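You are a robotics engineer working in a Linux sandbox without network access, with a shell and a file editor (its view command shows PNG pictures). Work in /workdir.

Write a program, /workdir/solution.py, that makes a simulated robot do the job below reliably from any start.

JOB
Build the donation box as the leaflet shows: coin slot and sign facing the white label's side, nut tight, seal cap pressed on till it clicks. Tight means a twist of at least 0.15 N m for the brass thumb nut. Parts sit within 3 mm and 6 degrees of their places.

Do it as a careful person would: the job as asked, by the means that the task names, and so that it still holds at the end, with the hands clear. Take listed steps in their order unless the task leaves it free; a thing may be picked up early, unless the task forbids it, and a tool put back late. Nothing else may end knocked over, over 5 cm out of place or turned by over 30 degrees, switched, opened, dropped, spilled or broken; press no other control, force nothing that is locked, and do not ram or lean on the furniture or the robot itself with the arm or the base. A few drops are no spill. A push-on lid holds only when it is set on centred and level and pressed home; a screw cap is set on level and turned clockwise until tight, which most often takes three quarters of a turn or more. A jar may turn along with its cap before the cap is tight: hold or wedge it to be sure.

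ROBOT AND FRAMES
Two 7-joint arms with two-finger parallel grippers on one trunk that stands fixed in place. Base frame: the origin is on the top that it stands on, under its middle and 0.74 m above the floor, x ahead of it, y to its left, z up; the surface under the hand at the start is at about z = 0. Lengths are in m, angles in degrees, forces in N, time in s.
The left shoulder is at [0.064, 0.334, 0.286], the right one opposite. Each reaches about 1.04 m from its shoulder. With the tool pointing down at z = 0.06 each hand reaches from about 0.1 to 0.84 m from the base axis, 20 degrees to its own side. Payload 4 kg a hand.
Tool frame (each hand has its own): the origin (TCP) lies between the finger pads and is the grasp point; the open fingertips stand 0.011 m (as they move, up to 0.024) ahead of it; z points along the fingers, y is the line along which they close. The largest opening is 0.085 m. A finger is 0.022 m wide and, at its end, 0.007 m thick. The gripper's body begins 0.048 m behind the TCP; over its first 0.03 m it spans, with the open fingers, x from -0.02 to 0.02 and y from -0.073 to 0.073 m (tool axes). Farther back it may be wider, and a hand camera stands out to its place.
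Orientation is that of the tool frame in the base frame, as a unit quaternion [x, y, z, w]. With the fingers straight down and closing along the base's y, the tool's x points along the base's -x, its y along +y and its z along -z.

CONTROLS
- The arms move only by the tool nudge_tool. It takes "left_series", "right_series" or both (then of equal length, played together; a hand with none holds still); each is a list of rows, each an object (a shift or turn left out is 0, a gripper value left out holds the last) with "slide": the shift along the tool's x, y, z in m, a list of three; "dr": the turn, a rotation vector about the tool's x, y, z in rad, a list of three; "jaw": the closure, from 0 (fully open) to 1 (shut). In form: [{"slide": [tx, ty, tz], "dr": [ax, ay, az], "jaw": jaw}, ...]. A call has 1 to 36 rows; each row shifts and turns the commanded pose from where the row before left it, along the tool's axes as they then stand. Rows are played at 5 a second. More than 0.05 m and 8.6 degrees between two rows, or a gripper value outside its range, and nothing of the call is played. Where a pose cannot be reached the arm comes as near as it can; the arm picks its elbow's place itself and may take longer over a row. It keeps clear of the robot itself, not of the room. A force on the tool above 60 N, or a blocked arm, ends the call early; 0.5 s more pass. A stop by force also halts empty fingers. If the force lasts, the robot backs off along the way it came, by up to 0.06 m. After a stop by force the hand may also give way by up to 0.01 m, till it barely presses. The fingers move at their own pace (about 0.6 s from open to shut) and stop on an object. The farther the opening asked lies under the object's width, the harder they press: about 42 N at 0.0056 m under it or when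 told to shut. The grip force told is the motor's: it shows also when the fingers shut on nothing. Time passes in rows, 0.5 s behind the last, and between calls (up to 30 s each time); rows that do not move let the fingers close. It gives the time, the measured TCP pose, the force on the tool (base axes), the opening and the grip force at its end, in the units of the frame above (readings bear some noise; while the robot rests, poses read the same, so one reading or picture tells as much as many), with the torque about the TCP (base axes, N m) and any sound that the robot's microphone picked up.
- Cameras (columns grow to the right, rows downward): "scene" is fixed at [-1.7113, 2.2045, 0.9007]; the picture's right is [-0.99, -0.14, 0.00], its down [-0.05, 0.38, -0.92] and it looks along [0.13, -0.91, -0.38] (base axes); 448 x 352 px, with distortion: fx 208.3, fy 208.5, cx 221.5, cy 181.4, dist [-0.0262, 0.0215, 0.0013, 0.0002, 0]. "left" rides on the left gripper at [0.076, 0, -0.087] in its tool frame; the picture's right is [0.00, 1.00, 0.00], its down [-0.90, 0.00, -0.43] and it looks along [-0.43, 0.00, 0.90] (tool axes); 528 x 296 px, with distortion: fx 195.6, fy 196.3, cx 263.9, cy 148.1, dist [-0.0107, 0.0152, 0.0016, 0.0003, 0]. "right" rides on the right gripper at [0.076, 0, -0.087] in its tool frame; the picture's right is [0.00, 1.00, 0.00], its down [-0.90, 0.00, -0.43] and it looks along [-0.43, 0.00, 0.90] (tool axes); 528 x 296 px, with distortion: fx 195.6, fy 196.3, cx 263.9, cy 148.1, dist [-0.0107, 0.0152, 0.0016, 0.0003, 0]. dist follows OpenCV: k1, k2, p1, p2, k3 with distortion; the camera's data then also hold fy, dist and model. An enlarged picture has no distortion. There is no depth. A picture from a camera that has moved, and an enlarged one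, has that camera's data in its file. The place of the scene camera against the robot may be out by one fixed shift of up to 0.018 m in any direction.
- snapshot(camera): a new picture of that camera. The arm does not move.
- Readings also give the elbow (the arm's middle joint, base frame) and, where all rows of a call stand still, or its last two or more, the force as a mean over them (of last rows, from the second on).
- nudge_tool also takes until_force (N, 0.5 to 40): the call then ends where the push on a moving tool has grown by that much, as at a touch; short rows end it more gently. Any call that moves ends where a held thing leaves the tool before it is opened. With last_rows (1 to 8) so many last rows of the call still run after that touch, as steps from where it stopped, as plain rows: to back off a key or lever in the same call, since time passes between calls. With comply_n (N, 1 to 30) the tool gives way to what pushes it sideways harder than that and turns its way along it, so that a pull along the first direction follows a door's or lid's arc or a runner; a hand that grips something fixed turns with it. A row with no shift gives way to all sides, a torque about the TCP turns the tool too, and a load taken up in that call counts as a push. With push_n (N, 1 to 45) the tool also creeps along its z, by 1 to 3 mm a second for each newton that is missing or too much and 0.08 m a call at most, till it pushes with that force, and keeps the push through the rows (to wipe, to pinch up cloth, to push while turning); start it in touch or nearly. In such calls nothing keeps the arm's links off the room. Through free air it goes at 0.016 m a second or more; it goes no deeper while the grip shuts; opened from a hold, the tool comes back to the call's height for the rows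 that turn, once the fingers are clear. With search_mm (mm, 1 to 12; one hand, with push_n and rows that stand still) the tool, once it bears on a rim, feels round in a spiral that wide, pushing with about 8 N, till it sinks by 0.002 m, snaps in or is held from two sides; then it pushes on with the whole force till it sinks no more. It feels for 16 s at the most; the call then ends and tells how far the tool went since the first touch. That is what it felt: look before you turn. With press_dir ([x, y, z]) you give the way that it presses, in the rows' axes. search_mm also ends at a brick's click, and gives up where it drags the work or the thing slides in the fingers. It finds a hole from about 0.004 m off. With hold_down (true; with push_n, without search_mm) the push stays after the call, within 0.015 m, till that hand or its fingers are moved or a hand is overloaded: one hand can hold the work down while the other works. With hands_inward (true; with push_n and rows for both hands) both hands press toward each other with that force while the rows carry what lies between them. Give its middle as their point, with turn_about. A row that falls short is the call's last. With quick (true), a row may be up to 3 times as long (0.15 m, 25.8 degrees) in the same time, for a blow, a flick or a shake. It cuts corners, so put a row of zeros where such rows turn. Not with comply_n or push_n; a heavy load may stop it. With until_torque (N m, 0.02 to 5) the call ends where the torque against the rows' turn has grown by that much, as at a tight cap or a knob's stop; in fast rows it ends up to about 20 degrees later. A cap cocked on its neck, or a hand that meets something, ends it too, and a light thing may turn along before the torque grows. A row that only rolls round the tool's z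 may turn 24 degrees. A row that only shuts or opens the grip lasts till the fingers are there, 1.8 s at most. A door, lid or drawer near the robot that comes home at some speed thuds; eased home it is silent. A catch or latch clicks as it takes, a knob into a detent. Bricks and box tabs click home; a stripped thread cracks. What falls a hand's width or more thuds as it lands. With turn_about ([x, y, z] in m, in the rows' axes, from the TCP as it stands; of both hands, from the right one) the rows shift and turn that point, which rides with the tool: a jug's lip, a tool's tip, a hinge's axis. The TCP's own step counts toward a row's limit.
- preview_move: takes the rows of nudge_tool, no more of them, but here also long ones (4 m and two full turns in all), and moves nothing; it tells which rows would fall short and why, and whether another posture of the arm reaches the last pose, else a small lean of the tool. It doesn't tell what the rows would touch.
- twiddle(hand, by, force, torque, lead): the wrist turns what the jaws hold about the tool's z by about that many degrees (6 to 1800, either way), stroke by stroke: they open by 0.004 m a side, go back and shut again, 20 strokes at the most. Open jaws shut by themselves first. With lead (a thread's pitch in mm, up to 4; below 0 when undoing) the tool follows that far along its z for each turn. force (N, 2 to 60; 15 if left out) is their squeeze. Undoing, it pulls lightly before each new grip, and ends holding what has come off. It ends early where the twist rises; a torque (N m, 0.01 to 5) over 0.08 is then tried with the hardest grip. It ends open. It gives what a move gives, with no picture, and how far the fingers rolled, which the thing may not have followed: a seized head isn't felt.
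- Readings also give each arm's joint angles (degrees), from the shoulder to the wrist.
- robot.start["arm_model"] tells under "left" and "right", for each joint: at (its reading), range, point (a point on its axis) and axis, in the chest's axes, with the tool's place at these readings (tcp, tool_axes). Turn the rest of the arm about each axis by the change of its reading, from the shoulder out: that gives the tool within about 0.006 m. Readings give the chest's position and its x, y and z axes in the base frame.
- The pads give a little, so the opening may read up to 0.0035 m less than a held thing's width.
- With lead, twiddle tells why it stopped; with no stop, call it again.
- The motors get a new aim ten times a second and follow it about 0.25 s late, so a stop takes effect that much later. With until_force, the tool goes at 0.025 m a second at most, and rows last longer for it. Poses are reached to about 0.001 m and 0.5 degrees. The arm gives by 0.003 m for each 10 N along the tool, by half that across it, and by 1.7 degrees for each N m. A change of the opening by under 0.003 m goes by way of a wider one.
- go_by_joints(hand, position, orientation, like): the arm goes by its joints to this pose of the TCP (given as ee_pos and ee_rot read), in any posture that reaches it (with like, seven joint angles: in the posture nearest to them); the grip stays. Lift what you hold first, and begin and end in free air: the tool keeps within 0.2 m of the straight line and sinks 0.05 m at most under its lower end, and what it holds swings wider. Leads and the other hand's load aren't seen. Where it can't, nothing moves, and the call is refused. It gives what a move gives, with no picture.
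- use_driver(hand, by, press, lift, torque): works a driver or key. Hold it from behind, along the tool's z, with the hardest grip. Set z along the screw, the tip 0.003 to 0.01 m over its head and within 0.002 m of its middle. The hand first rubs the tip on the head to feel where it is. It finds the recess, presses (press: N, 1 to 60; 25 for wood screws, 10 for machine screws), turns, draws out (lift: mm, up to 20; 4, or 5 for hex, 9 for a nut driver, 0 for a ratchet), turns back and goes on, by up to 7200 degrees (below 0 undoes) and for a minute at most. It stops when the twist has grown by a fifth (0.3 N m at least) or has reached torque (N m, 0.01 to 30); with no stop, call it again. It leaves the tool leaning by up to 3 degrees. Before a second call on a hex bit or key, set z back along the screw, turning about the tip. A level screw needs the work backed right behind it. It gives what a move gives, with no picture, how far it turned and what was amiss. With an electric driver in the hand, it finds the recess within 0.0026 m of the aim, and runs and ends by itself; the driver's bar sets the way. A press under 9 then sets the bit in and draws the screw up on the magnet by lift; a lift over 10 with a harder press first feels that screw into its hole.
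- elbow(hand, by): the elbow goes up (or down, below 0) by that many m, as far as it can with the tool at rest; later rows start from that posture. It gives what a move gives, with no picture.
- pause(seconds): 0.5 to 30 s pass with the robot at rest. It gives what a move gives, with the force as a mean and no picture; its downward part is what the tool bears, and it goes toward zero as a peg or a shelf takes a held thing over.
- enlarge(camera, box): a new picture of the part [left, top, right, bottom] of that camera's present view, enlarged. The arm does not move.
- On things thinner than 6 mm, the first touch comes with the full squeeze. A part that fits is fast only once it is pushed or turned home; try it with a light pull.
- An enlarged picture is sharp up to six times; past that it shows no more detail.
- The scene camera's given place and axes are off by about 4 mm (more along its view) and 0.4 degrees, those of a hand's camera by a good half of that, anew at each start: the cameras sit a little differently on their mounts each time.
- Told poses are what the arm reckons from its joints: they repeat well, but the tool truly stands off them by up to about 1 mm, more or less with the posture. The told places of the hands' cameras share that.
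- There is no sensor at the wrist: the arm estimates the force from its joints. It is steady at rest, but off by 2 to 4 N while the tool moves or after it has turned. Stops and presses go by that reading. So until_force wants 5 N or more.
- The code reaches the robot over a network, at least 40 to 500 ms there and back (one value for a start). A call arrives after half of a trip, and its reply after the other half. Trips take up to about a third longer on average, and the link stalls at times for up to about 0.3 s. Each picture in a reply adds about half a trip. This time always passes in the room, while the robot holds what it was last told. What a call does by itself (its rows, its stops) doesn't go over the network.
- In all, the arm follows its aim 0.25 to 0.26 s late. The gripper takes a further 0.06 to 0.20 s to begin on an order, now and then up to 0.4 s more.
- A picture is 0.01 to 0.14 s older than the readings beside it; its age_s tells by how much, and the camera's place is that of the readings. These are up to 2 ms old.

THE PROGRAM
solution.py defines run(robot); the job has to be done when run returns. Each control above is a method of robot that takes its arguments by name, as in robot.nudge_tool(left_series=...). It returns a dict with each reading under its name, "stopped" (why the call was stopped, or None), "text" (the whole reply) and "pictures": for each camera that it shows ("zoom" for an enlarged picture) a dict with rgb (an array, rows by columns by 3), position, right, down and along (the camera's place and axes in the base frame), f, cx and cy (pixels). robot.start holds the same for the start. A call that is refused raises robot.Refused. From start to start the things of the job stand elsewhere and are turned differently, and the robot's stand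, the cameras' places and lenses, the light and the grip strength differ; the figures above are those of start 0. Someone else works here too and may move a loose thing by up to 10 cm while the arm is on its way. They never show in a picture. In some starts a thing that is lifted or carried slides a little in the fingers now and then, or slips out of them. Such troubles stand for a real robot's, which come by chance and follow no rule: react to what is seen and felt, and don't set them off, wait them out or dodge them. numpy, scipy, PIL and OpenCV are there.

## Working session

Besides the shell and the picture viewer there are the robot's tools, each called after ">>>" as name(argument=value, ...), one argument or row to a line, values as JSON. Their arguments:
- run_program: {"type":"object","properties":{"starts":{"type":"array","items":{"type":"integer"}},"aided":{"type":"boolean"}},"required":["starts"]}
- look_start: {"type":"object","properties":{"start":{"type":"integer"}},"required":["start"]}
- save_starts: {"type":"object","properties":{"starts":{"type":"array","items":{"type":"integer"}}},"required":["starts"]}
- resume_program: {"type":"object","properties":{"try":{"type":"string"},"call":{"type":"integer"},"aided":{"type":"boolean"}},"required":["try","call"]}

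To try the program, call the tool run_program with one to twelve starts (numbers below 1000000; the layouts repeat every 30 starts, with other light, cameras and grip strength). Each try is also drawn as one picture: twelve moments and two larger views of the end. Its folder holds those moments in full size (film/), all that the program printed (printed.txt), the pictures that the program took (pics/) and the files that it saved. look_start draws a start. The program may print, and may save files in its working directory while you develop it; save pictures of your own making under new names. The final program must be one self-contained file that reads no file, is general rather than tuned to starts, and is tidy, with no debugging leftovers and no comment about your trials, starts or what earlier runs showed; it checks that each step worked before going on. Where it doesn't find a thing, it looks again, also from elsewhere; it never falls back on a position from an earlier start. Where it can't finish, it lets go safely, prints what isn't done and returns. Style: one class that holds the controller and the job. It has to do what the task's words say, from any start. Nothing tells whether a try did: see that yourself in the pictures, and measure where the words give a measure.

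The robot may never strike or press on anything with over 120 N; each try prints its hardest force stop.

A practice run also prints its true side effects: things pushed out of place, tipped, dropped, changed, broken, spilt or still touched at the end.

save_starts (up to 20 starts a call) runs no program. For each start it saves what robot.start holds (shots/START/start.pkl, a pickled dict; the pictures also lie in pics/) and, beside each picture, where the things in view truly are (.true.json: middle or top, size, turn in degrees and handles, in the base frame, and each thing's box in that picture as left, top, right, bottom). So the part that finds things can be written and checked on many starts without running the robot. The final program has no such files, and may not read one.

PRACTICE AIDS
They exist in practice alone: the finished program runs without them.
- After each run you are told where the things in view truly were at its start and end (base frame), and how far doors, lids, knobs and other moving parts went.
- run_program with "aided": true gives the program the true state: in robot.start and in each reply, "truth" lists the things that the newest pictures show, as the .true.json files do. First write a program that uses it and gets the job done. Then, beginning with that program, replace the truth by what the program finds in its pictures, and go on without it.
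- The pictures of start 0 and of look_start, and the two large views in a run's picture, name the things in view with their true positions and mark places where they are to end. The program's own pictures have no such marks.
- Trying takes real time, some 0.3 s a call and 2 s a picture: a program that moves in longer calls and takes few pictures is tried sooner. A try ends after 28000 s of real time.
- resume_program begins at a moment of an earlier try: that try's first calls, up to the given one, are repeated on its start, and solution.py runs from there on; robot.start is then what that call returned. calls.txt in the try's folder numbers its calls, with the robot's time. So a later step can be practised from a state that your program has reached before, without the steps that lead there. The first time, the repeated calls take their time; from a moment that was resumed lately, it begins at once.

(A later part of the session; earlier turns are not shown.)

```bash
cd /workdir; ls; ls dev runs; cat dev/lib2.py
```

```text
dev
pics
runs
shots
solution.py
start0
tmp
dev:
ba.py
ba2.py
dims.py
e1.py
e2.py
e3.py
e4.py
kin.py
lib.py
lib2.py
meas.py
mont.py
t1.py
t2.py
vis0.py

runs:
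002_start1
004_start0
005_start15
006_start1
006_start12
006_start29
007_start13
007_start15
007_start16
007_start4
import numpy as np, cv2, pickle
from scipy.spatial.transform import Rotation as Rot
CAM_P=np.array([0.076,0,-0.087])
CAM_R=Rot.from_matrix(np.array([[0,1,0],[-0.9018,0,-0.4321],[-0.4321,0,0.9018]]).T).as_matrix()
LOG=open('log.txt','w')
def log(*a): print(*a,file=LOG,flush=True)
def rv(v): return Rot.from_rotvec(v).as_matrix()
def down(yaw,tilt=0):
    a=np.radians(yaw); x=np.array([np.cos(a),np.sin(a),0]); z=np.array([0,0,-1.]); return np.column_stack([x,np.cross(z,x),z])@rv([0,-np.radians(tilt),0])
def split(R):
    z=R[:,2]; ax=np.cross([0,0,-1],z); s=np.linalg.norm(ax); sw=ax/max(s,1e-9)*np.arctan2(s,-z[2]); x=rv(-sw)@R[:,0]
    return sw,np.degrees(np.arctan2(x[1],x[0]))
class B:
    def __init__(s,robot):
        s.r=robot; s.s=robot.start; s.n=0; s.M=robot.start.get('arm_model'); s.ch=np.array(robot.start['chest position']); s.truth={}; s.note(robot.start); s.pics=[]
    def note(s,r):
        for t in r.get('truth',[]): s.truth[t['name']]=t
        if 'left_ee_pos' in r: s.s=r
        return r
    def call(s,name,**kw): return s.note(getattr(s.r,name)(**kw))
    def pose(s,h): return np.array(s.s[h+'_ee_pos']),Rot.from_quat(s.s[h+'_ee_rot']).as_matrix()
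    def rows(s,h,p,R,step=0.04,ang=8.0,jaw=None):
        p0,R0=s.pose(h); p=np.array(p,float); (s0,y0),(s1,y1)=split(R0),split(R)
        sh=np.array([0.06,0.33 if h=='left' else -0.33]); az=lambda p,R: np.degrees(np.arctan2(*((p-0.31*R[:,2])[:2]-sh)[::-1]))
        dy=(y1-y0+180)%360-180
        j7=s.s[h+'_joint angles'][6]+(1 if h=='left' else -1)*(az(p,R)-az(p0,R0)-dy)
        if abs(j7)>185 and abs(dy)>30: dy-=360*np.sign(dy)
        n=max(1,int(np.ceil(max(np.linalg.norm(p-p0)/step,(abs(dy)+np.degrees(np.linalg.norm(s1-s0)))/ang))))
        Rs=[rv(s0+(s1-s0)*i/n)@down(y0+dy*i/n) for i in range(n+1)]; out=[]
        for i in range(n):
            r={'slide':(Rs[i].T@(p-p0)/n).tolist(),'dr':Rot.from_matrix(Rs[i].T@Rs[i+1]).as_rotvec().tolist()}
            if jaw is not None: r['jaw']=jaw
            out.append(r)
        return out
    def rep(s,h,tag,p=None,R=None):
        p1,R1=s.pose(h); e='' if p is None else f"err {np.round((p1-p)*1000,1)} {np.round(np.degrees(Rot.from_matrix(R1@R.T).as_rotvec()),2)}"
        extra=[l for l in s.s['text'].split('\n') if not l.startswith(('left_','right_','chest','clock','left joints','right joints'))]
        log(tag,h,p1,e,s.s['stopped'],'F',s.s[h+'_wrist_force'],'M',s.s[h+'_moment'],'gap',s.s[h+'_finger_gap'],s.s[h+'_grip_force'],'j',np.round(s.s[h+'_joint angles']).astype(int).tolist(),'t',s.s['clock'],extra)
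    def nudge(s,h,rows,**kw):
        s.call('nudge_tool',**{h+'_series':rows},**kw); s.rep(h,'nudge '+str(kw)); return s.s
    def move(s,h,p,R=None,step=0.04,ang=8.0,jaw=None,**kw):
        if R is None: R=s.pose(h)[1]
        rows=s.rows(h,p,R,step,ang,jaw)
        while rows:
            s.call('nudge_tool',**{h+'_series':rows[:36]},**kw); rows=rows[36:]
            if s.s['stopped']: break
        s.rep(h,'move',p,R); return s.s
    def home(s,h):
        sg=1 if h=='left' else -1; p,R=s.pose(h)
        if p[2]<0.39: s.move(h,[p[0],p[1],0.40],R)
        p,R=np.array([0.36,0.38*sg,0.42]),down(90*sg)
        s.call('go_by_joints',hand=h,position=p.tolist(),orientation=Rot.from_matrix(R).as_quat().tolist(),like=[-9,0,0,87,0,93,-80]); s.rep(h,'home')
    def keep(s,h,pic,tag):
        s.n+=1; pic=dict(pic,hand=h,tool=s.pose(h),gap=s.s[h+'_finger_gap'],truth=dict(s.truth),tag=tag)
        pickle.dump(pic,open(f'z{s.n:02d}_{tag}.pkl','wb')); cv2.imwrite(f'z{s.n:02d}_{tag}.png',pic['rgb'][...,::-1]); return pic
    def snap(s,h,tag): return s.keep(h,s.call('snapshot',camera=h)['pictures'][h],tag)
    def zoom(s,h,box,tag): return s.keep(h,s.call('enlarge',camera=h,box=[int(round(b)) for b in box])['pictures']['zoom'],tag)
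    def aim(s,h,target,size,tag=''):
        p,R=s.pose(h); c=p+R@CAM_P; Rc=R@CAM_R
        q=Rc.T@(np.array(target)-c); u=263.9+195.6*q[0]/q[2]; v=148.1+196.3*q[1]/q[2]
        hh=np.clip(195.6*size/q[2]/2,25,148); w=hh*528/296
        u=np.clip(u,w,528-w); v=np.clip(v,hh,296-hh)
        return s.zoom(h,[u-w,v-hh,u+w,v+hh],tag)
    def view(s,h,target,yaw,tilt,dist,size,tag,off=-8):
        R=down(yaw,tilt); d=R@CAM_R@[0,np.sin(np.radians(off)),np.cos(np.radians(off))]
        s.move(h,np.array(target)-d*dist-R@CAM_P,R); s.call('pause',seconds=0.5)
        return s.aim(h,target,size,tag)
    def at(s,name):
        t=[v for k,v in s.truth.items() if name in k][0]; return np.array([*t['centre'][:2],t['foot_top_z'][0]]),t['yaw']
```

```bash
cd /workdir; cat dev/vis0.py; cat dev/kin.py
```

```text
import numpy as np, cv2
from scipy.spatial.transform import Rotation as Rot
def rotv(v): return Rot.from_rotvec(v).as_matrix()
def yawm(a): return rotv([0,0,np.radians(a)])
def make_view(pic):
    rgb=pic['rgb']; fx=pic['f']; fy=pic.get('fy',fx); cx,cy=pic['cx']-0.5,pic['cy']-0.5
    if 'dist' in pic:
        K=np.array([[fx,0,cx],[0,fy,cy],[0,0,1]]); rgb=cv2.undistort(rgb,K,np.array(pic['dist']))
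    R=Rot.from_matrix(np.column_stack([pic['right'],pic['down'],pic['along']])).as_matrix()
    f=rgb.astype(np.float32)
    ch=np.dstack([f.mean(2),0.7*(f[...,0]-f[...,1]),0.7*((f[...,0]+f[...,1])/2-f[...,2])])
    return dict(rgb=rgb,p=np.array(pic['position']),R=R,f=np.array([fx,fy]),c=np.array([cx,cy]),ch=ch,blur={})
def project(v,X):
    q=(X-v['p'])@v['R']; return q[...,:2]/np.maximum(q[...,2:],1e-4)*v['f']+v['c']
def shape(blocks=(),drums=(),rings=(),lines=(),step=3.0,clear=False,counts=None):
    rows=[];it=iter(counts) if counts else None;used=[]
    def count(n):
        n=next(it) if it else n; used.append(n); return n
    def line(a,b,n1=np.zeros(3),n2=np.zeros(3),r=0):
        a,b=np.array(a,float),np.array(b,float); L=np.linalg.norm(b-a); t=(b-a)/L
        n=count(int(round((L-2*r)/step)))
        for s in (np.arange(n)+0.5)/max(n,1): rows.append([a+t*(r+s*(L-2*r)),t,n1*r,n2*r])
    I=np.eye(3)
    for b in blocks:
        lim=np.reshape(b[:6],(3,2)); r=b[6] if len(b)>6 else 0
        for k in range(3):
            i,j=(k+1)%3,(k+2)%3
            for si in (0,1):
                for sj in (0,1):
                    o=I[i]*lim[i,si]+I[j]*lim[j,sj]
                    line(o+I[k]*lim[k,0],o+I[k]*lim[k,1],I[i]*(2*si-1),I[j]*(2*sj-1),r)
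    for l in lines: line(*l)
    for r,z in rings:
        n=count(max(20,int(2*np.pi*r/step)))
        for a in np.arange(n)*2*np.pi/n: rows.append([[r*np.cos(a),r*np.sin(a),z],[-np.sin(a),np.cos(a),0],np.zeros(3),np.zeros(3)])
    rows=np.array(rows,float)
    solid=[np.reshape(b[:6],(3,2))+np.array([1,-1])*(b[6] if len(b)>6 else 0) for b in blocks if not clear]
    return dict(P=rows[:,0]/1000,T=rows[:,1],N=rows[:,2:]/1000,blocks=np.array(solid,float).reshape(-1,3,2)/1000,drums=np.array(drums,float).reshape(-1,3)/1000,step=step/1000,counts=used)
def hidden(sh,P,eye,shrink=0.0003):
    D=eye-P; D=np.where(np.abs(D)<1e-9,1e-9,D); out=np.zeros(len(P),bool)
    for b in sh['blocks']:
        t0,t1=(b[:,0]+shrink-P)/D,(b[:,1]-shrink-P)/D
        out|=np.maximum(np.minimum(t0,t1).max(1),0)<np.minimum(np.maximum(t0,t1).min(1),1)
    a=(D[:,:2]**2).sum(1); b=(P[:,:2]*D[:,:2]).sum(1)/a
    for r,z0,z1 in sh['drums']:
        disc=b*b-((P[:,:2]**2).sum(1)-(r-shrink)**2)/a; w=np.sqrt(np.maximum(disc,0))
        t0,t1=(z0+shrink-P[:,2])/D[:,2],(z1-shrink-P[:,2])/D[:,2]
        out|=np.maximum(np.maximum(-b-w,np.minimum(t0,t1)),0)<np.minimum(np.minimum(-b+w,np.maximum(t0,t1)),1)
    return out
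def outline(sh,eye,cull=True):
    face=np.einsum('nk,njk->nj',eye-sh['P'],sh['N']); mix=np.where((face.prod(1)<0)[:,None],np.abs(face[:,::-1]),1.0)
    mix/=np.linalg.norm(mix,axis=1,keepdims=True)
    P,T=[sh['P']+np.einsum('nj,njk->nk',mix-1,sh['N'])],[sh['T']]
    d=np.hypot(*eye[:2]); a=np.arctan2(eye[1],eye[0])
    for r,z0,z1 in sh['drums']:
        n=max(3,int((z1-z0)/sh['step'])); z=z0+(z1-z0)*(np.arange(n)+0.5)/n
        if d>r:
            for s in (1,-1):
                b=a+s*np.arccos(r/d); P.append(np.column_stack([np.full(n,r*np.cos(b)),np.full(n,r*np.sin(b)),z]));T.append(np.tile([0,0,1.],(n,1)))
    P,T=np.vstack(P),np.vstack(T)
    if not cull: return P,T
    k=~hidden(sh,P,eye); return P[k],T[k]
def edges(v,u,n,reach,sigma,keep=4):
    step=max(0.5,sigma/2); key=round(sigma,1)
    if key not in v['blur']:
        im=cv2.GaussianBlur(v['ch'],(0,0),key); g=np.linalg.norm(np.diff(im[::3],axis=1),axis=2)
        v['blur'][key]=im,max(float(np.percentile(g,35)),0.02)
    im,noise=v['blur'][key]
    K=int(np.ceil(reach/step))+2; d=np.arange(-K,K+1)*step; t=np.column_stack([-n[:,1],n[:,0]])
    prof=0
    for o in (-2,-1,0,1,2):
        q=(u[:,None]+n[:,None]*d[None,:,None]+t[:,None]*o*max(1,sigma)).astype(np.float32)
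        prof=prof+cv2.remap(im,q[...,0],q[...,1],cv2.INTER_LINEAR,borderMode=cv2.BORDER_REPLICATE)/5
    g=np.linalg.norm(prof[:,2:]-prof[:,:-2],axis=2)/(2*step)/noise
    a,b,c=g[:,:-2],g[:,1:-1],g[:,2:]
    s=np.where((b>a)&(b>=c),b,0); idx=np.argsort(-s,1)[:,:keep]
    off=d[2:-2]+step*0.5*(a-c)/np.minimum(a-2*b+c,-1e-9)
    s=np.maximum(np.take_along_axis(s,idx,1)-1.2,0)
    return np.take_along_axis(off,idx,1),s/(s+3)
def image_edges(v,X,T):
    u=project(v,X); t=project(v,X+T*1e-4)-u; L=np.linalg.norm(t,axis=1,keepdims=True); t/=np.maximum(L,1e-12)
    return u,np.column_stack([t[:,1],-t[:,0]])
def draw(v,sh,pose,s=2,im=None,col=(0,0,255)):
    if im is None: im=cv2.resize(v['rgb'][...,::-1],None,fx=s,fy=s,interpolation=cv2.INTER_CUBIC)
    p,R=pose; P,T=outline(sh,(v['p']-p)@R); u=project(v,P@R.T+p)
    for a in ((u+0.5)*s-0.5):
        if abs(a).max()<1e4: cv2.circle(im,tuple(np.round(a*16).astype(int)),14,col,-1,cv2.LINE_AA,4)
    return im
def sample(sh,pose,views,pivot):
    p,R=pose; out=[]
    for v in views:
        P,T=outline(sh,(v['p']-p)@R); X=P@R.T+p
        u,n=image_edges(v,X,T@R.T); h,w=v['rgb'].shape[:2]; q=(X-v['p'])@v['R']
        k=(u>2).all(1)&(u<[w-3,h-3]).all(1)&(q[:,2]>0.02)
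        if k.sum()<5: continue
        X,u,n,q=X[k],u[k],n[k],q[k]
        a=n*v['f']/q[:,2:]; G=np.column_stack([a,-(a*q[:,:2]).sum(1)/q[:,2]])@v['R'].T
        out.append((v,u,n,np.hstack([G,np.cross(X-pivot,G)])))
    return out
def fit(sh,pose,views,shift,turn,seed=0,verbose=False):
    rng=np.random.default_rng(seed); p0,R0=p,R=pose
    sig=np.r_[np.broadcast_to(shift,3),np.radians(np.broadcast_to(turn,3))]+1e-7
    mid=sh['P'].mean(0); c0=p0+R0@mid
    scale=1.0
    for level in range(7):
        c=p+R@mid; now=np.r_[c-c0,Rot.from_matrix(R@R0.T).as_rotvec()]/sig
        Js,offs,ws,tols=[],[],[],[];done=True
        for v,u,n,J in sample(sh,(p,R),views,c):
            J=J*sig; px=np.sqrt((J**2).sum(1).mean())*scale
            tol=max(0.8,px/4); done&=px<1.5
            off,w=edges(v,u,n,max(3,2.5*px),float(np.clip(tol/2.5,0.8,3)))
            Js.append(J/tol);offs.append(off/tol);ws.append(w)
        if not Js: return (p,R),0
        J,off,w=np.vstack(Js).astype(np.float32),np.vstack(offs).astype(np.float32),np.vstack(ws).astype(np.float32)
        N=len(J); prior=N/150
        def like(D,wide=1): return w*np.exp(-0.5/wide**2*((D@J.T)[...,None]-off)**2)
        def score(D,wide=1): return like(D,wide).max(2).sum(1)-0.5*prior*((D+now)**2).sum(1)
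        D=(rng.normal(size=(600 if level<2 else 60,6))*scale).astype(np.float32);D[0]=0
        D=D[np.argsort(-score(D,1.5))[:24 if level<2 else 4]]
        for wide in (2,2,1.5,1.5,1,1,1,1):
            l=like(D,wide); k=l.argmax(2); l=l.max(2)/wide**2; o=off[np.arange(N),k]
            H=np.einsum('hn,ni,nj->hij',l,J,J,optimize=True)+prior*np.eye(6)
            D=np.linalg.solve(H,((l*o)@J-prior*now)[...,None])[...,0].astype(np.float32)
        s=score(D); d=D[s.argmax()]*sig; q=like(D[s.argmax()][None]).max(2).mean()
        dR=rotv(d[3:]); p,R=c+d[:3]+dR@(p-c),dR@R
        if verbose: print(level,scale,np.round(d*1000,1),q)
        if done: break
        scale/=2.5
    return (p,R),float(q)
import numpy as np
from scipy.spatial.transform import Rotation as Rot
def rotv(v):
    t=np.linalg.norm(v)
    if t<1e-12: return np.eye(3)
    k=np.asarray(v)/t; K=np.array([[0,-k[2],k[1]],[k[2],0,-k[0]],[-k[1],k[0],0]])
    return np.eye(3)+np.sin(t)*K+(1-np.cos(t))*K@K
def fk(m,chest,q):
    R=np.eye(3);t=np.zeros(3);P=[];A=[]
    for a,pt,d in zip(m['axis'],m['point'],np.radians(np.array(q)-m['at'])):
        a=np.array(a)/np.linalg.norm(a);pt=np.array(pt)
        P.append(R@pt+t+chest);A.append(R@a)
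        Ri=rotv(a*d); t=t+R@(pt-Ri@pt); R=R@Ri
    return R@m['tcp']+t+chest,R@np.array(m['tool_axes']).T,np.array(P),np.array(A)
def ik(m,chest,p,R,q,it=40):
    q=np.array(q,float)
    for _ in range(it):
        p0,R0,P,A=fk(m,chest,q)
        e=np.r_[p-p0,0.3*Rot.from_matrix(R@R0.T).as_rotvec()]
        J=np.vstack([np.cross(A,p0-P).T,0.3*A.T]); J[:,2]=0
        dq=J.T@np.linalg.solve(J@J.T+1e-4*np.eye(6),e)
        q+=np.degrees(dq*min(1,0.5/max(1e-9,np.abs(dq).max())))
        if np.linalg.norm(e)<1e-4: break
    return (q+180)%360-180,np.linalg.norm(e)
def canon(m,chest,p,R):
    w=p-0.31*R[:,2]-m['point'][0]
    q=np.array([-np.degrees(np.arctan2(w[1],w[0])),20,0,90,0,70,0.])
    _,R0,_,_=fk(m,chest,q); x=R0.T@R[:,0]
    best=None
    for sg in (1,-1):
        q1=q.copy(); q1[6]=sg*np.degrees(np.arctan2(x[1],x[0]))
        e=Rot.from_matrix(fk(m,chest,q1)[1].T@R).magnitude()
        if best is None or e<best[0]: best=e,q1
    return ik(m,chest,p,R,best[1])
```

```bash
cd /workdir; cat dev/ba.py; cat dev/ba2.py; cat dev/mont.py; cat dev/e3.py; cat dev/e4.py
```

```text
import sys;sys.path.insert(0,'dev')
from vis0 import *; import pickle,glob
from scipy.optimize import least_squares
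def base(w=55.7,h=22,pw=37.2,ph=30,r=4,top=175,lx=48,l0=1.5,l1=18):
    return shape(blocks=[(-w,w,-w,w,0.6,h),(-pw,pw,-pw,pw,h,ph)],drums=[(r,ph,top)],rings=[(r,ph)],lines=[((-lx,-w-.5,z),(lx,-w-.5,z)) for z in (l1,)]+[((x,-w-.5,l0),(x,-w-.5,l1)) for x in (-lx,lx)])
def matches(sh,pose,v,tol=1.5):
    p,R=pose; P,T=outline(sh,(v['p']-p)@R); u,n=image_edges(v,P@R.T+p,T@R.T); k=(u>3).all(1)&(u<[524,292]).all(1)
    off,s=edges(v,u[k],n[k],4,0.8); w=s*np.exp(-off**2/2/tol**2); j=w.argmax(1)
    return P[k],u[k]+n[k]*off[np.arange(len(j)),j][:,None],n[k],w.max(1)
def corrected(v,e):
    v=dict(v); v['p']=v['p']+v['R']@e[:3]; v['R']=v['R']@rotv(e[3:]); return v
def calibrate(pics,sh=base()):
    t=pics[-1]['truth']['donation box base']; pose=(np.array([*t['centre'][:2],0.007]),yawm(t['yaw']))
    vs=[make_view(p) for p in pics]; ms=[]
    for v in vs:
        ps,q=fit(sh,pose,[v],0.004,0.6); ms.append(matches(sh,ps,v))
    def res(x):
        r=[x[:3]/0.004,x[3:6]/0.008,x[9:11]/1e-4]
        for i,(v,(P,u,n,w)) in enumerate(zip(vs,ms)):
            k=x[12+6*i:18+6*i]; X=P@(rotv(x[9:12])@pose[1]).T+pose[0]+x[6:9]
            r+=[((project(corrected(corrected(v,k),x[:6]),X)-u)*n).sum(1)*np.sqrt(w)/2,k[:3]/0.0003,k[3:]/0.0007]
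        return np.concatenate(r)
    x=least_squares(res,np.zeros(12+6*len(vs)),x_scale=1e-3).x
    return x
if __name__=='__main__':
    out={}
    for d in sorted(glob.glob('runs/007_*')):
        allp=[pickle.load(open(f,'rb')) for f in sorted(glob.glob(d+'/z*.pkl'))]
        for h in ('left','right'):
            x=calibrate([p for p in allp if p['hand']==h and p['tag']=='base'])
            print(d,h,'cam',np.round(x[:3]*1000,2),np.round(np.degrees(x[3:6]),2),'base',np.round(x[6:9]*1000,2),round(np.degrees(x[11]),2),'kin',np.round(x[12:].reshape(-1,6)[:,:3].std()*1000,2))
            out[d,h]=x[:6]
            ps=[p for p in allp if p['hand']==h]
            print('    mount',np.round(np.mean([(p['position']-p['tool'][0])@p['tool'][1] for p in ps],0)*1000,2),np.round(np.mean([p['along']@p['tool'][1] for p in ps],0),4),np.round(np.mean([p['right']@p['tool'][1] for p in ps],0),4))
    pickle.dump(out,open('tmp/cal.pkl','wb'))
import sys;sys.path.insert(0,'dev')
from vis0 import *; import pickle,glob
from ba import corrected
CAM_P=np.array([0.076,0,-0.087])
CAM_R=Rot.from_matrix(np.array([[0,1,0],[-0.9026,0,-0.4305],[-0.4305,0,0.9026]]).T).as_matrix()
def base(w,h,pw,ph,r,lx,l1,rb,rp,counts=None):
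    return shape(blocks=[(-w,w,-w,w,0,h,rb),(-pw,pw,-pw,pw,h-rp,ph,rp)],drums=[(r,30,175)],rings=[(r,ph)],lines=[((-lx,-w-.3,l1),(lx,-w-.3,l1))]+[((x,-w-.3,3),(x,-w-.3,17)) for x in (-lx,lx)],counts=counts)
def fingers(g,a,t,tip,tipc,z0,counts=None,w=11):
    ls=[]
    for s in (1,-1):
        ls+=[((w,s*(g+a),-24),(w,s*(g+a),8)),((w,s*(g+t),-24),(w,s*(g+t),8)),((w,s*(g+1.5),z0),(w,s*(g+7),z0)),((w,s*(g+1),tipc),(w,s*(g+6.5),tipc)),((-8,s*g,tip),(8,s*g,tip)),((-w,s*g,-20),(-w,s*g,7))]
    return shape(lines=ls,step=1,counts=counts)
DB=dict(w=56,h=22,pw=37,ph=30,r=3.95,lx=47.7,l1=19,rb=2,rp=0.8); DF=dict(g=42.65,a=1.5,t=6.6,tip=11,tipc=8.2,z0=-26.5)
if __name__=='__main__':
  obs=[];sets=[];runs=sorted(glob.glob('runs/007_*'))
  for ri,d in enumerate(runs):
    for f in sorted(glob.glob(d+'/z*.pkl')):
        p=pickle.load(open(f,'rb'))
        if p['tag'] not in('base','fingers'): continue
        ci=2*ri+(p['hand']=='right'); v=make_view(p)
        if p['tag']=='base': t=p['truth']['donation box base']; pose=(np.array([*t['centre'][:2],0.007]),yawm(t['yaw']))
        else: v['p']=CAM_P; v['R']=CAM_R; pose=(np.zeros(3),np.eye(3))
        obs.append(dict(v=v,ci=ci,ri=ri,pose=pose,kind=p['tag']))
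  names=list(DB)+list(DF); nd=len(names); nc=2*len(runs)
  x=np.zeros(nd+1+6*nc+3*len(runs)+6*len(obs)); o1=nd+1;o2=o1+6*nc;o3=o2+3*len(runs)
  sig=np.r_[[1.]*nd,0.01,np.tile([.002,.002,.004,.005,.005,.005],nc),np.tile([.0007,.0007,.005],len(runs)),np.concatenate([[.0003]*3+[.0007]*3 if o['kind']=='base' else [1e-5]*6 for o in obs])]
  sig[names.index('g')]=0.1; sig[names.index('w')]=0.3; sig[names.index('tip')]=0.3; sig[nd]=1e-5
  cb,cf=base(**DB)['counts'],fingers(**DF)['counts']
  import functools
  @functools.lru_cache(None)
  def model(kind,dx):
    d={**DB,**DF}; d={k:d[k]+e for k,e in zip(names,dx)}
    return base(**{k:d[k] for k in DB},counts=cb) if kind=='base' else fingers(**{k:d[k] for k in DF},counts=cf)
  def pred(x,i):
    o=obs[i]; v=corrected(corrected(o['v'],x[o3+6*i:o3+6*i+6]),x[o1+6*o['ci']:o1+6*o['ci']+6]); p,R=o['pose']; v['f']=v['f']*(1+x[nd])
    if o['kind']=='base': b=x[o2+3*o['ri']:o2+3*o['ri']+3]; p=p+[b[0],b[1],0]; R=rotv([0,0,b[2]])@R
    sh=model(o['kind'],tuple(x[:nd])); P,T=outline(sh,(v['p']-p)@R,False); return v,sh,(p,R),P,project(v,P@R.T+p)
  for rnd in range(6):
    for i,o in enumerate(obs):
        v,sh,pose,_,_=pred(x,i); (p,R),q=fit(sh,pose,[v],0.004 if rnd==0 else 0.001,0.5 if rnd==0 else 0.2); eye=(v['p']-p)@R
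        P,T=outline(sh,eye,False); u,n=image_edges(v,P@R.T+p,T@R.T); k=~hidden(sh,P,eye)&(u>3).all(1)&(u<[524,292]).all(1)
        off,s=edges(v,u[k],n[k],4,0.8); w=s*np.exp(-off**2/2/1.5**2); j=w.argmax(1)
        o.update(k=k,u=u[k]+n[k]*off[np.arange(len(j)),j][:,None],n=n[k],w=w.max(1)/4)
    for it in range(2):
        H=np.diag(1/sig**2);g=-x/sig**2
        for i,o in enumerate(obs):
            idx=list(range(nd+1))+list(range(o1+6*o['ci'],o1+6*o['ci']+6))+list(range(o2+3*o['ri'],o2+3*o['ri']+3))+list(range(o3+6*i,o3+6*i+6))
            f=lambda x:((pred(x,i)[4][o['k']]-o['u'])*o['n']).sum(1); r=f(x); J=[]
            for a in idx:
                x1=x.copy();x1[a]+=sig[a]*0.01;J.append((f(x1)-r)/(sig[a]*0.01))
            J=np.array(J).T; H[np.ix_(idx,idx)]+=J.T@(J*o['w'][:,None]); g[idx]-=J.T@(o['w']*r)
        x+=np.linalg.solve(H,g)
    d={**DB,**DF}; print({k:round(float(d[k]+e),2) for k,e in zip(names,x)},'f',round(x[nd],4))
  c=x[o1:o2].reshape(-1,6); print(np.round(np.c_[c[:,:3]*1000,np.degrees(c[:,3:])],2)); print(np.round(x[o2:o3].reshape(-1,3)*1000,2))
  k=x[o3:].reshape(-1,6)[[o['kind']=='base' for o in obs]]; print(np.round(k.mean(0)*1000,2),np.round(k.std(0)*1000,2))
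  ims=[]
  for i in (1,2,6,0):
    v,sh,pose,_,_=pred(x,i); ims.append(draw(v,sh,pose,2)[:,128:-128] if i else draw(v,sh,pose,2)[:,:800])
  cv2.imwrite('tmp/a.png',np.vstack([np.hstack(ims[:2]),np.hstack(ims[2:])]))
import sys,cv2,numpy as np,os
# usage: mont.py out cols scale rot files...
out,cols,sc,rot=sys.argv[1],int(sys.argv[2]),float(sys.argv[3]),int(sys.argv[4]); fs=sys.argv[5:]
ims=[]
for f in fs:
    a=cv2.imread(f)
    if rot: a=a[::-1,::-1].copy()
    a=cv2.resize(a,None,fx=sc,fy=sc,interpolation=cv2.INTER_CUBIC if sc>=1 else cv2.INTER_AREA)
    lab='/'.join(f.split('/')[1:2]+f.split('/')[-1:]) if f.count('/')>1 else os.path.basename(f)
    cv2.putText(a,lab,(3,12),0,0.42,(0,0,0),3); cv2.putText(a,lab,(3,12),0,0.42,(0,255,255),1); ims.append(a)
H=max(a.shape[0] for a in ims);W=max(a.shape[1] for a in ims)
ims=[np.pad(a,((0,H-a.shape[0]),(0,W-a.shape[1]),(0,0))) for a in ims]
while len(ims)%cols: ims.append(np.zeros_like(ims[0]))
cv2.imwrite(out,np.vstack([np.hstack(ims[i:i+cols]) for i in range(0,len(ims),cols)]))
def tilted(yaw,tilt):
    return down(yaw)@rotv([0,-np.radians(tilt),0])
def run(robot):
    b=B(robot); ch=np.array(robot.start['chest position']); M=robot.start['arm_model']
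    data=[];truth={}
    for h,sg in (('left',1),('right',-1)):
        p,R=b.pose(h)
        b.move(h,[p[0],p[1],0.40],R)
    for h,sg in (('left',1),('right',-1)):
        p,R=np.array([0.33,0.36*sg,0.42]),down(90*sg)
        q,e=canon(M[h],ch,p,R); print(h,np.round(q),e)
        try: b.joints(h,p,R,like=q.tolist())
        except robot.Refused as e:
            print('REFUSED',h,e); b.joints(h,p,R)
    for h,sg in (('left',1),('right',-1)):
        for x,y,z,yaw,tilt in ((0.33,0.36,0.42,90,10),(0.28,0.10,0.42,90,0),(0.52,0.02,0.38,30,0),(0.60,0.22,0.38,70,10),(0.33,0.36,0.42,90,10)):
            b.move(h,[x,y*sg,z],tilted(yaw*sg,tilt))
            if (x,len([d for d in data if d['hand']==h]))==(0.33,4): break
            r=b.snap(h); pic=r['pictures'][h]; pic['hand']=h; pic['pose']=b.pose(h); data.append(pic)
            for t in r.get('truth',[]): truth[t['name']]=t
    pickle.dump((data,truth),open('survey.pkl','wb'))
    for n,t in truth.items():
        if 'yaw' in t: print('T',n,t['centre'],t['yaw'],t['tilt'])
def run(robot):
    b=B(robot); Z=lambda z:np.array([0,0,z])
    b.home('left'); b.home('right')
    for h,sg in (('left',1),('right',-1)):
        b.move(h,[0.30,0.15*sg,0.40],down(90*sg)); b.snap(h,'wide')
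        base,yaw=b.at('box base')
        b.zoom(h,[132,140,396,288],'fingers')
        for y,t,d in ((90,0,0.36),(0,0,0.36),(-90,0,0.36),(-90,25,0.36),(-30,-20,0.36),(110,30,0.36)):
            b.view(h,base+Z(0.03),y*sg,t,d,0.2,'base')
        b.zoom(h,[132,140,396,288],'fingers')
        b.home(h)
    b.move('right',[0.42,-0.10,0.33],down(0)); b.move('left',[0.42,0.14,0.42],down(90,50)); b.snap('left','other')
    b.move('right',[0.42,-0.10,0.33],down(90),jaw=1.0); b.snap('left','other')
    b.move('right',[0.42,-0.10,0.33],down(90),jaw=0.0); b.snap('left','other')
    b.home('left')
    p=np.array([0.30,-0.25,0.08]); 
    if abs(abs(b.at('board')[1])-180)>10: return
    b.move('right',p+Z(0.2),down(0),jaw=1.0); b.move('right',p,down(0))
    b.call('pause',seconds=0.5); b.rep('right','pause')
    for i in range(3): b.move('right',p,down(0))
    for d in (0.0003,0.0003,0.0003,-0.0005,-0.0005): b.nudge('right',[{'slide':[d,0,0]}])
    b.move('right',p-Z(0.08),down(0),step=0.004,until_force=6)
    for i in range(2): b.nudge('right',[{}])
    for i in range(3): b.nudge('right',[{'slide':[0,0,0.001]}])
    for i in range(2): b.nudge('right',[{},{},{}])
    b.nudge('right',[{'slide':[0,0,-0.02]}])
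```

View /workdir/start0/pics/000_left.png

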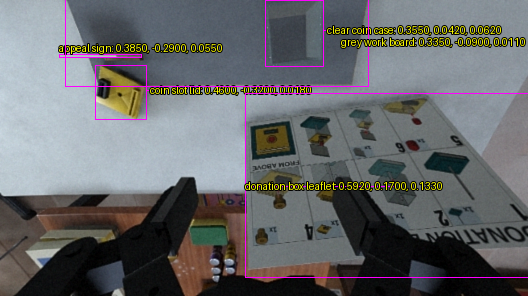

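```bash
cd /workdir; ls start0 start0/pics pics shots shots/0 shots/0/pics runs/005_start15 runs/006_start1; cat shots/0/pics/*left*.true.json | head -c 5000
```

```text
pics:

runs/005_start15:
calls.txt
film
film.png
pics
printed.txt
solution.py
z01_base.pkl
z01_base.png
z02_base.pkl
z02_base.png
z03_rod.pkl
z03_rod.png
z04_cap.pkl
z04_cap.png
z05_rodtop.pkl
z05_rodtop.png
z06_lidtop.pkl
z06_lidtop.png
z07_signtop.pkl
z07_signtop.png
z08_lidside.pkl
z08_lidside.png
z09_sign.pkl
z09_sign.png
z10_sign.pkl
z10_sign.png
z11_case.pkl
z11_case.png
z12_nutside.pkl
z12_nutside.png
z13_signback.pkl
z13_signback.png
z14_stand.pkl
z14_stand.png

runs/006_start1:
calls.txt
film
film.png
pics
printed.txt
solution.py
survey.pkl

shots:
0
1
10
11
12
13
14
15
16
17
18
19
2
20
21
22
23
24
25
26
27
28
29
3
4
5
6
7
8
9

shots/0:
pics
start.pkl

shots/0/pics:
000_left.json
000_left.png
000_left.true.json
000_right.json
000_right.png
000_right.true.json
000_scene.json
000_scene.png
000_scene.true.json

start0:
pics

start0/pics:
000_left.json
000_left.png
000_right.json
000_right.png
000_scene.json
000_scene.png
{"time_s": 0.0, "things": [{"name": "donation box base", "centre": [0.175, -0.09, 0.093], "size": [0.112, 0.112, 0.178], "yaw": 24.0, "tilt": 3, "foot_top_z": [0.0, 0.186]}, {"name": "clear coin case", "centre": [0.355, 0.042, 0.062], "size": [0.081, 0.081, 0.11], "yaw": -84.0, "tilt": 0, "foot_top_z": [0.007, 0.117], "box": [265, 0, 323, 66]}, {"name": "coin slot lid", "centre": [0.46, -0.32, 0.018], "size": [0.086, 0.086, 0.026], "yaw": -31.0, "tilt": 6, "foot_top_z": [-0.001, 0.038], "box": [95, 65, 146, 119]}, {"name": "appeal sign", "centre": [0.385, -0.29, 0.055], "size": [0.09, 0.003, 0.096], "yaw": -90.0, "tilt": 0, "foot_top_z": [0.007, 0.103], "box": [59, 54, 141, 57]},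 {"name": "donation box leaflet", "centre": [0.592, 0.17, 0.133], "size": [0.42, 0.193, 0.265], "yaw": -82.0, "tilt": 0, "foot_top_z": [0.0, 0.265], "box": [245, 93, 542, 277]}, {"name": "grey work board", "centre": [0.335, -0.09, 0.011], "size": [0.56, 0.22, 0.021], "yaw": -90.0, "tilt": 0, "foot_top_z": [0.0, 0.021], "box": [65, -3, 368, 86]}]}
```

```bash
cd /workdir; python3 dev/mont.py tmp/a.png 3 1 0 runs/005_start15/z0[1-9]*.png runs/005_start15/z1[0-2]*.png
```

```text
(no output)
```

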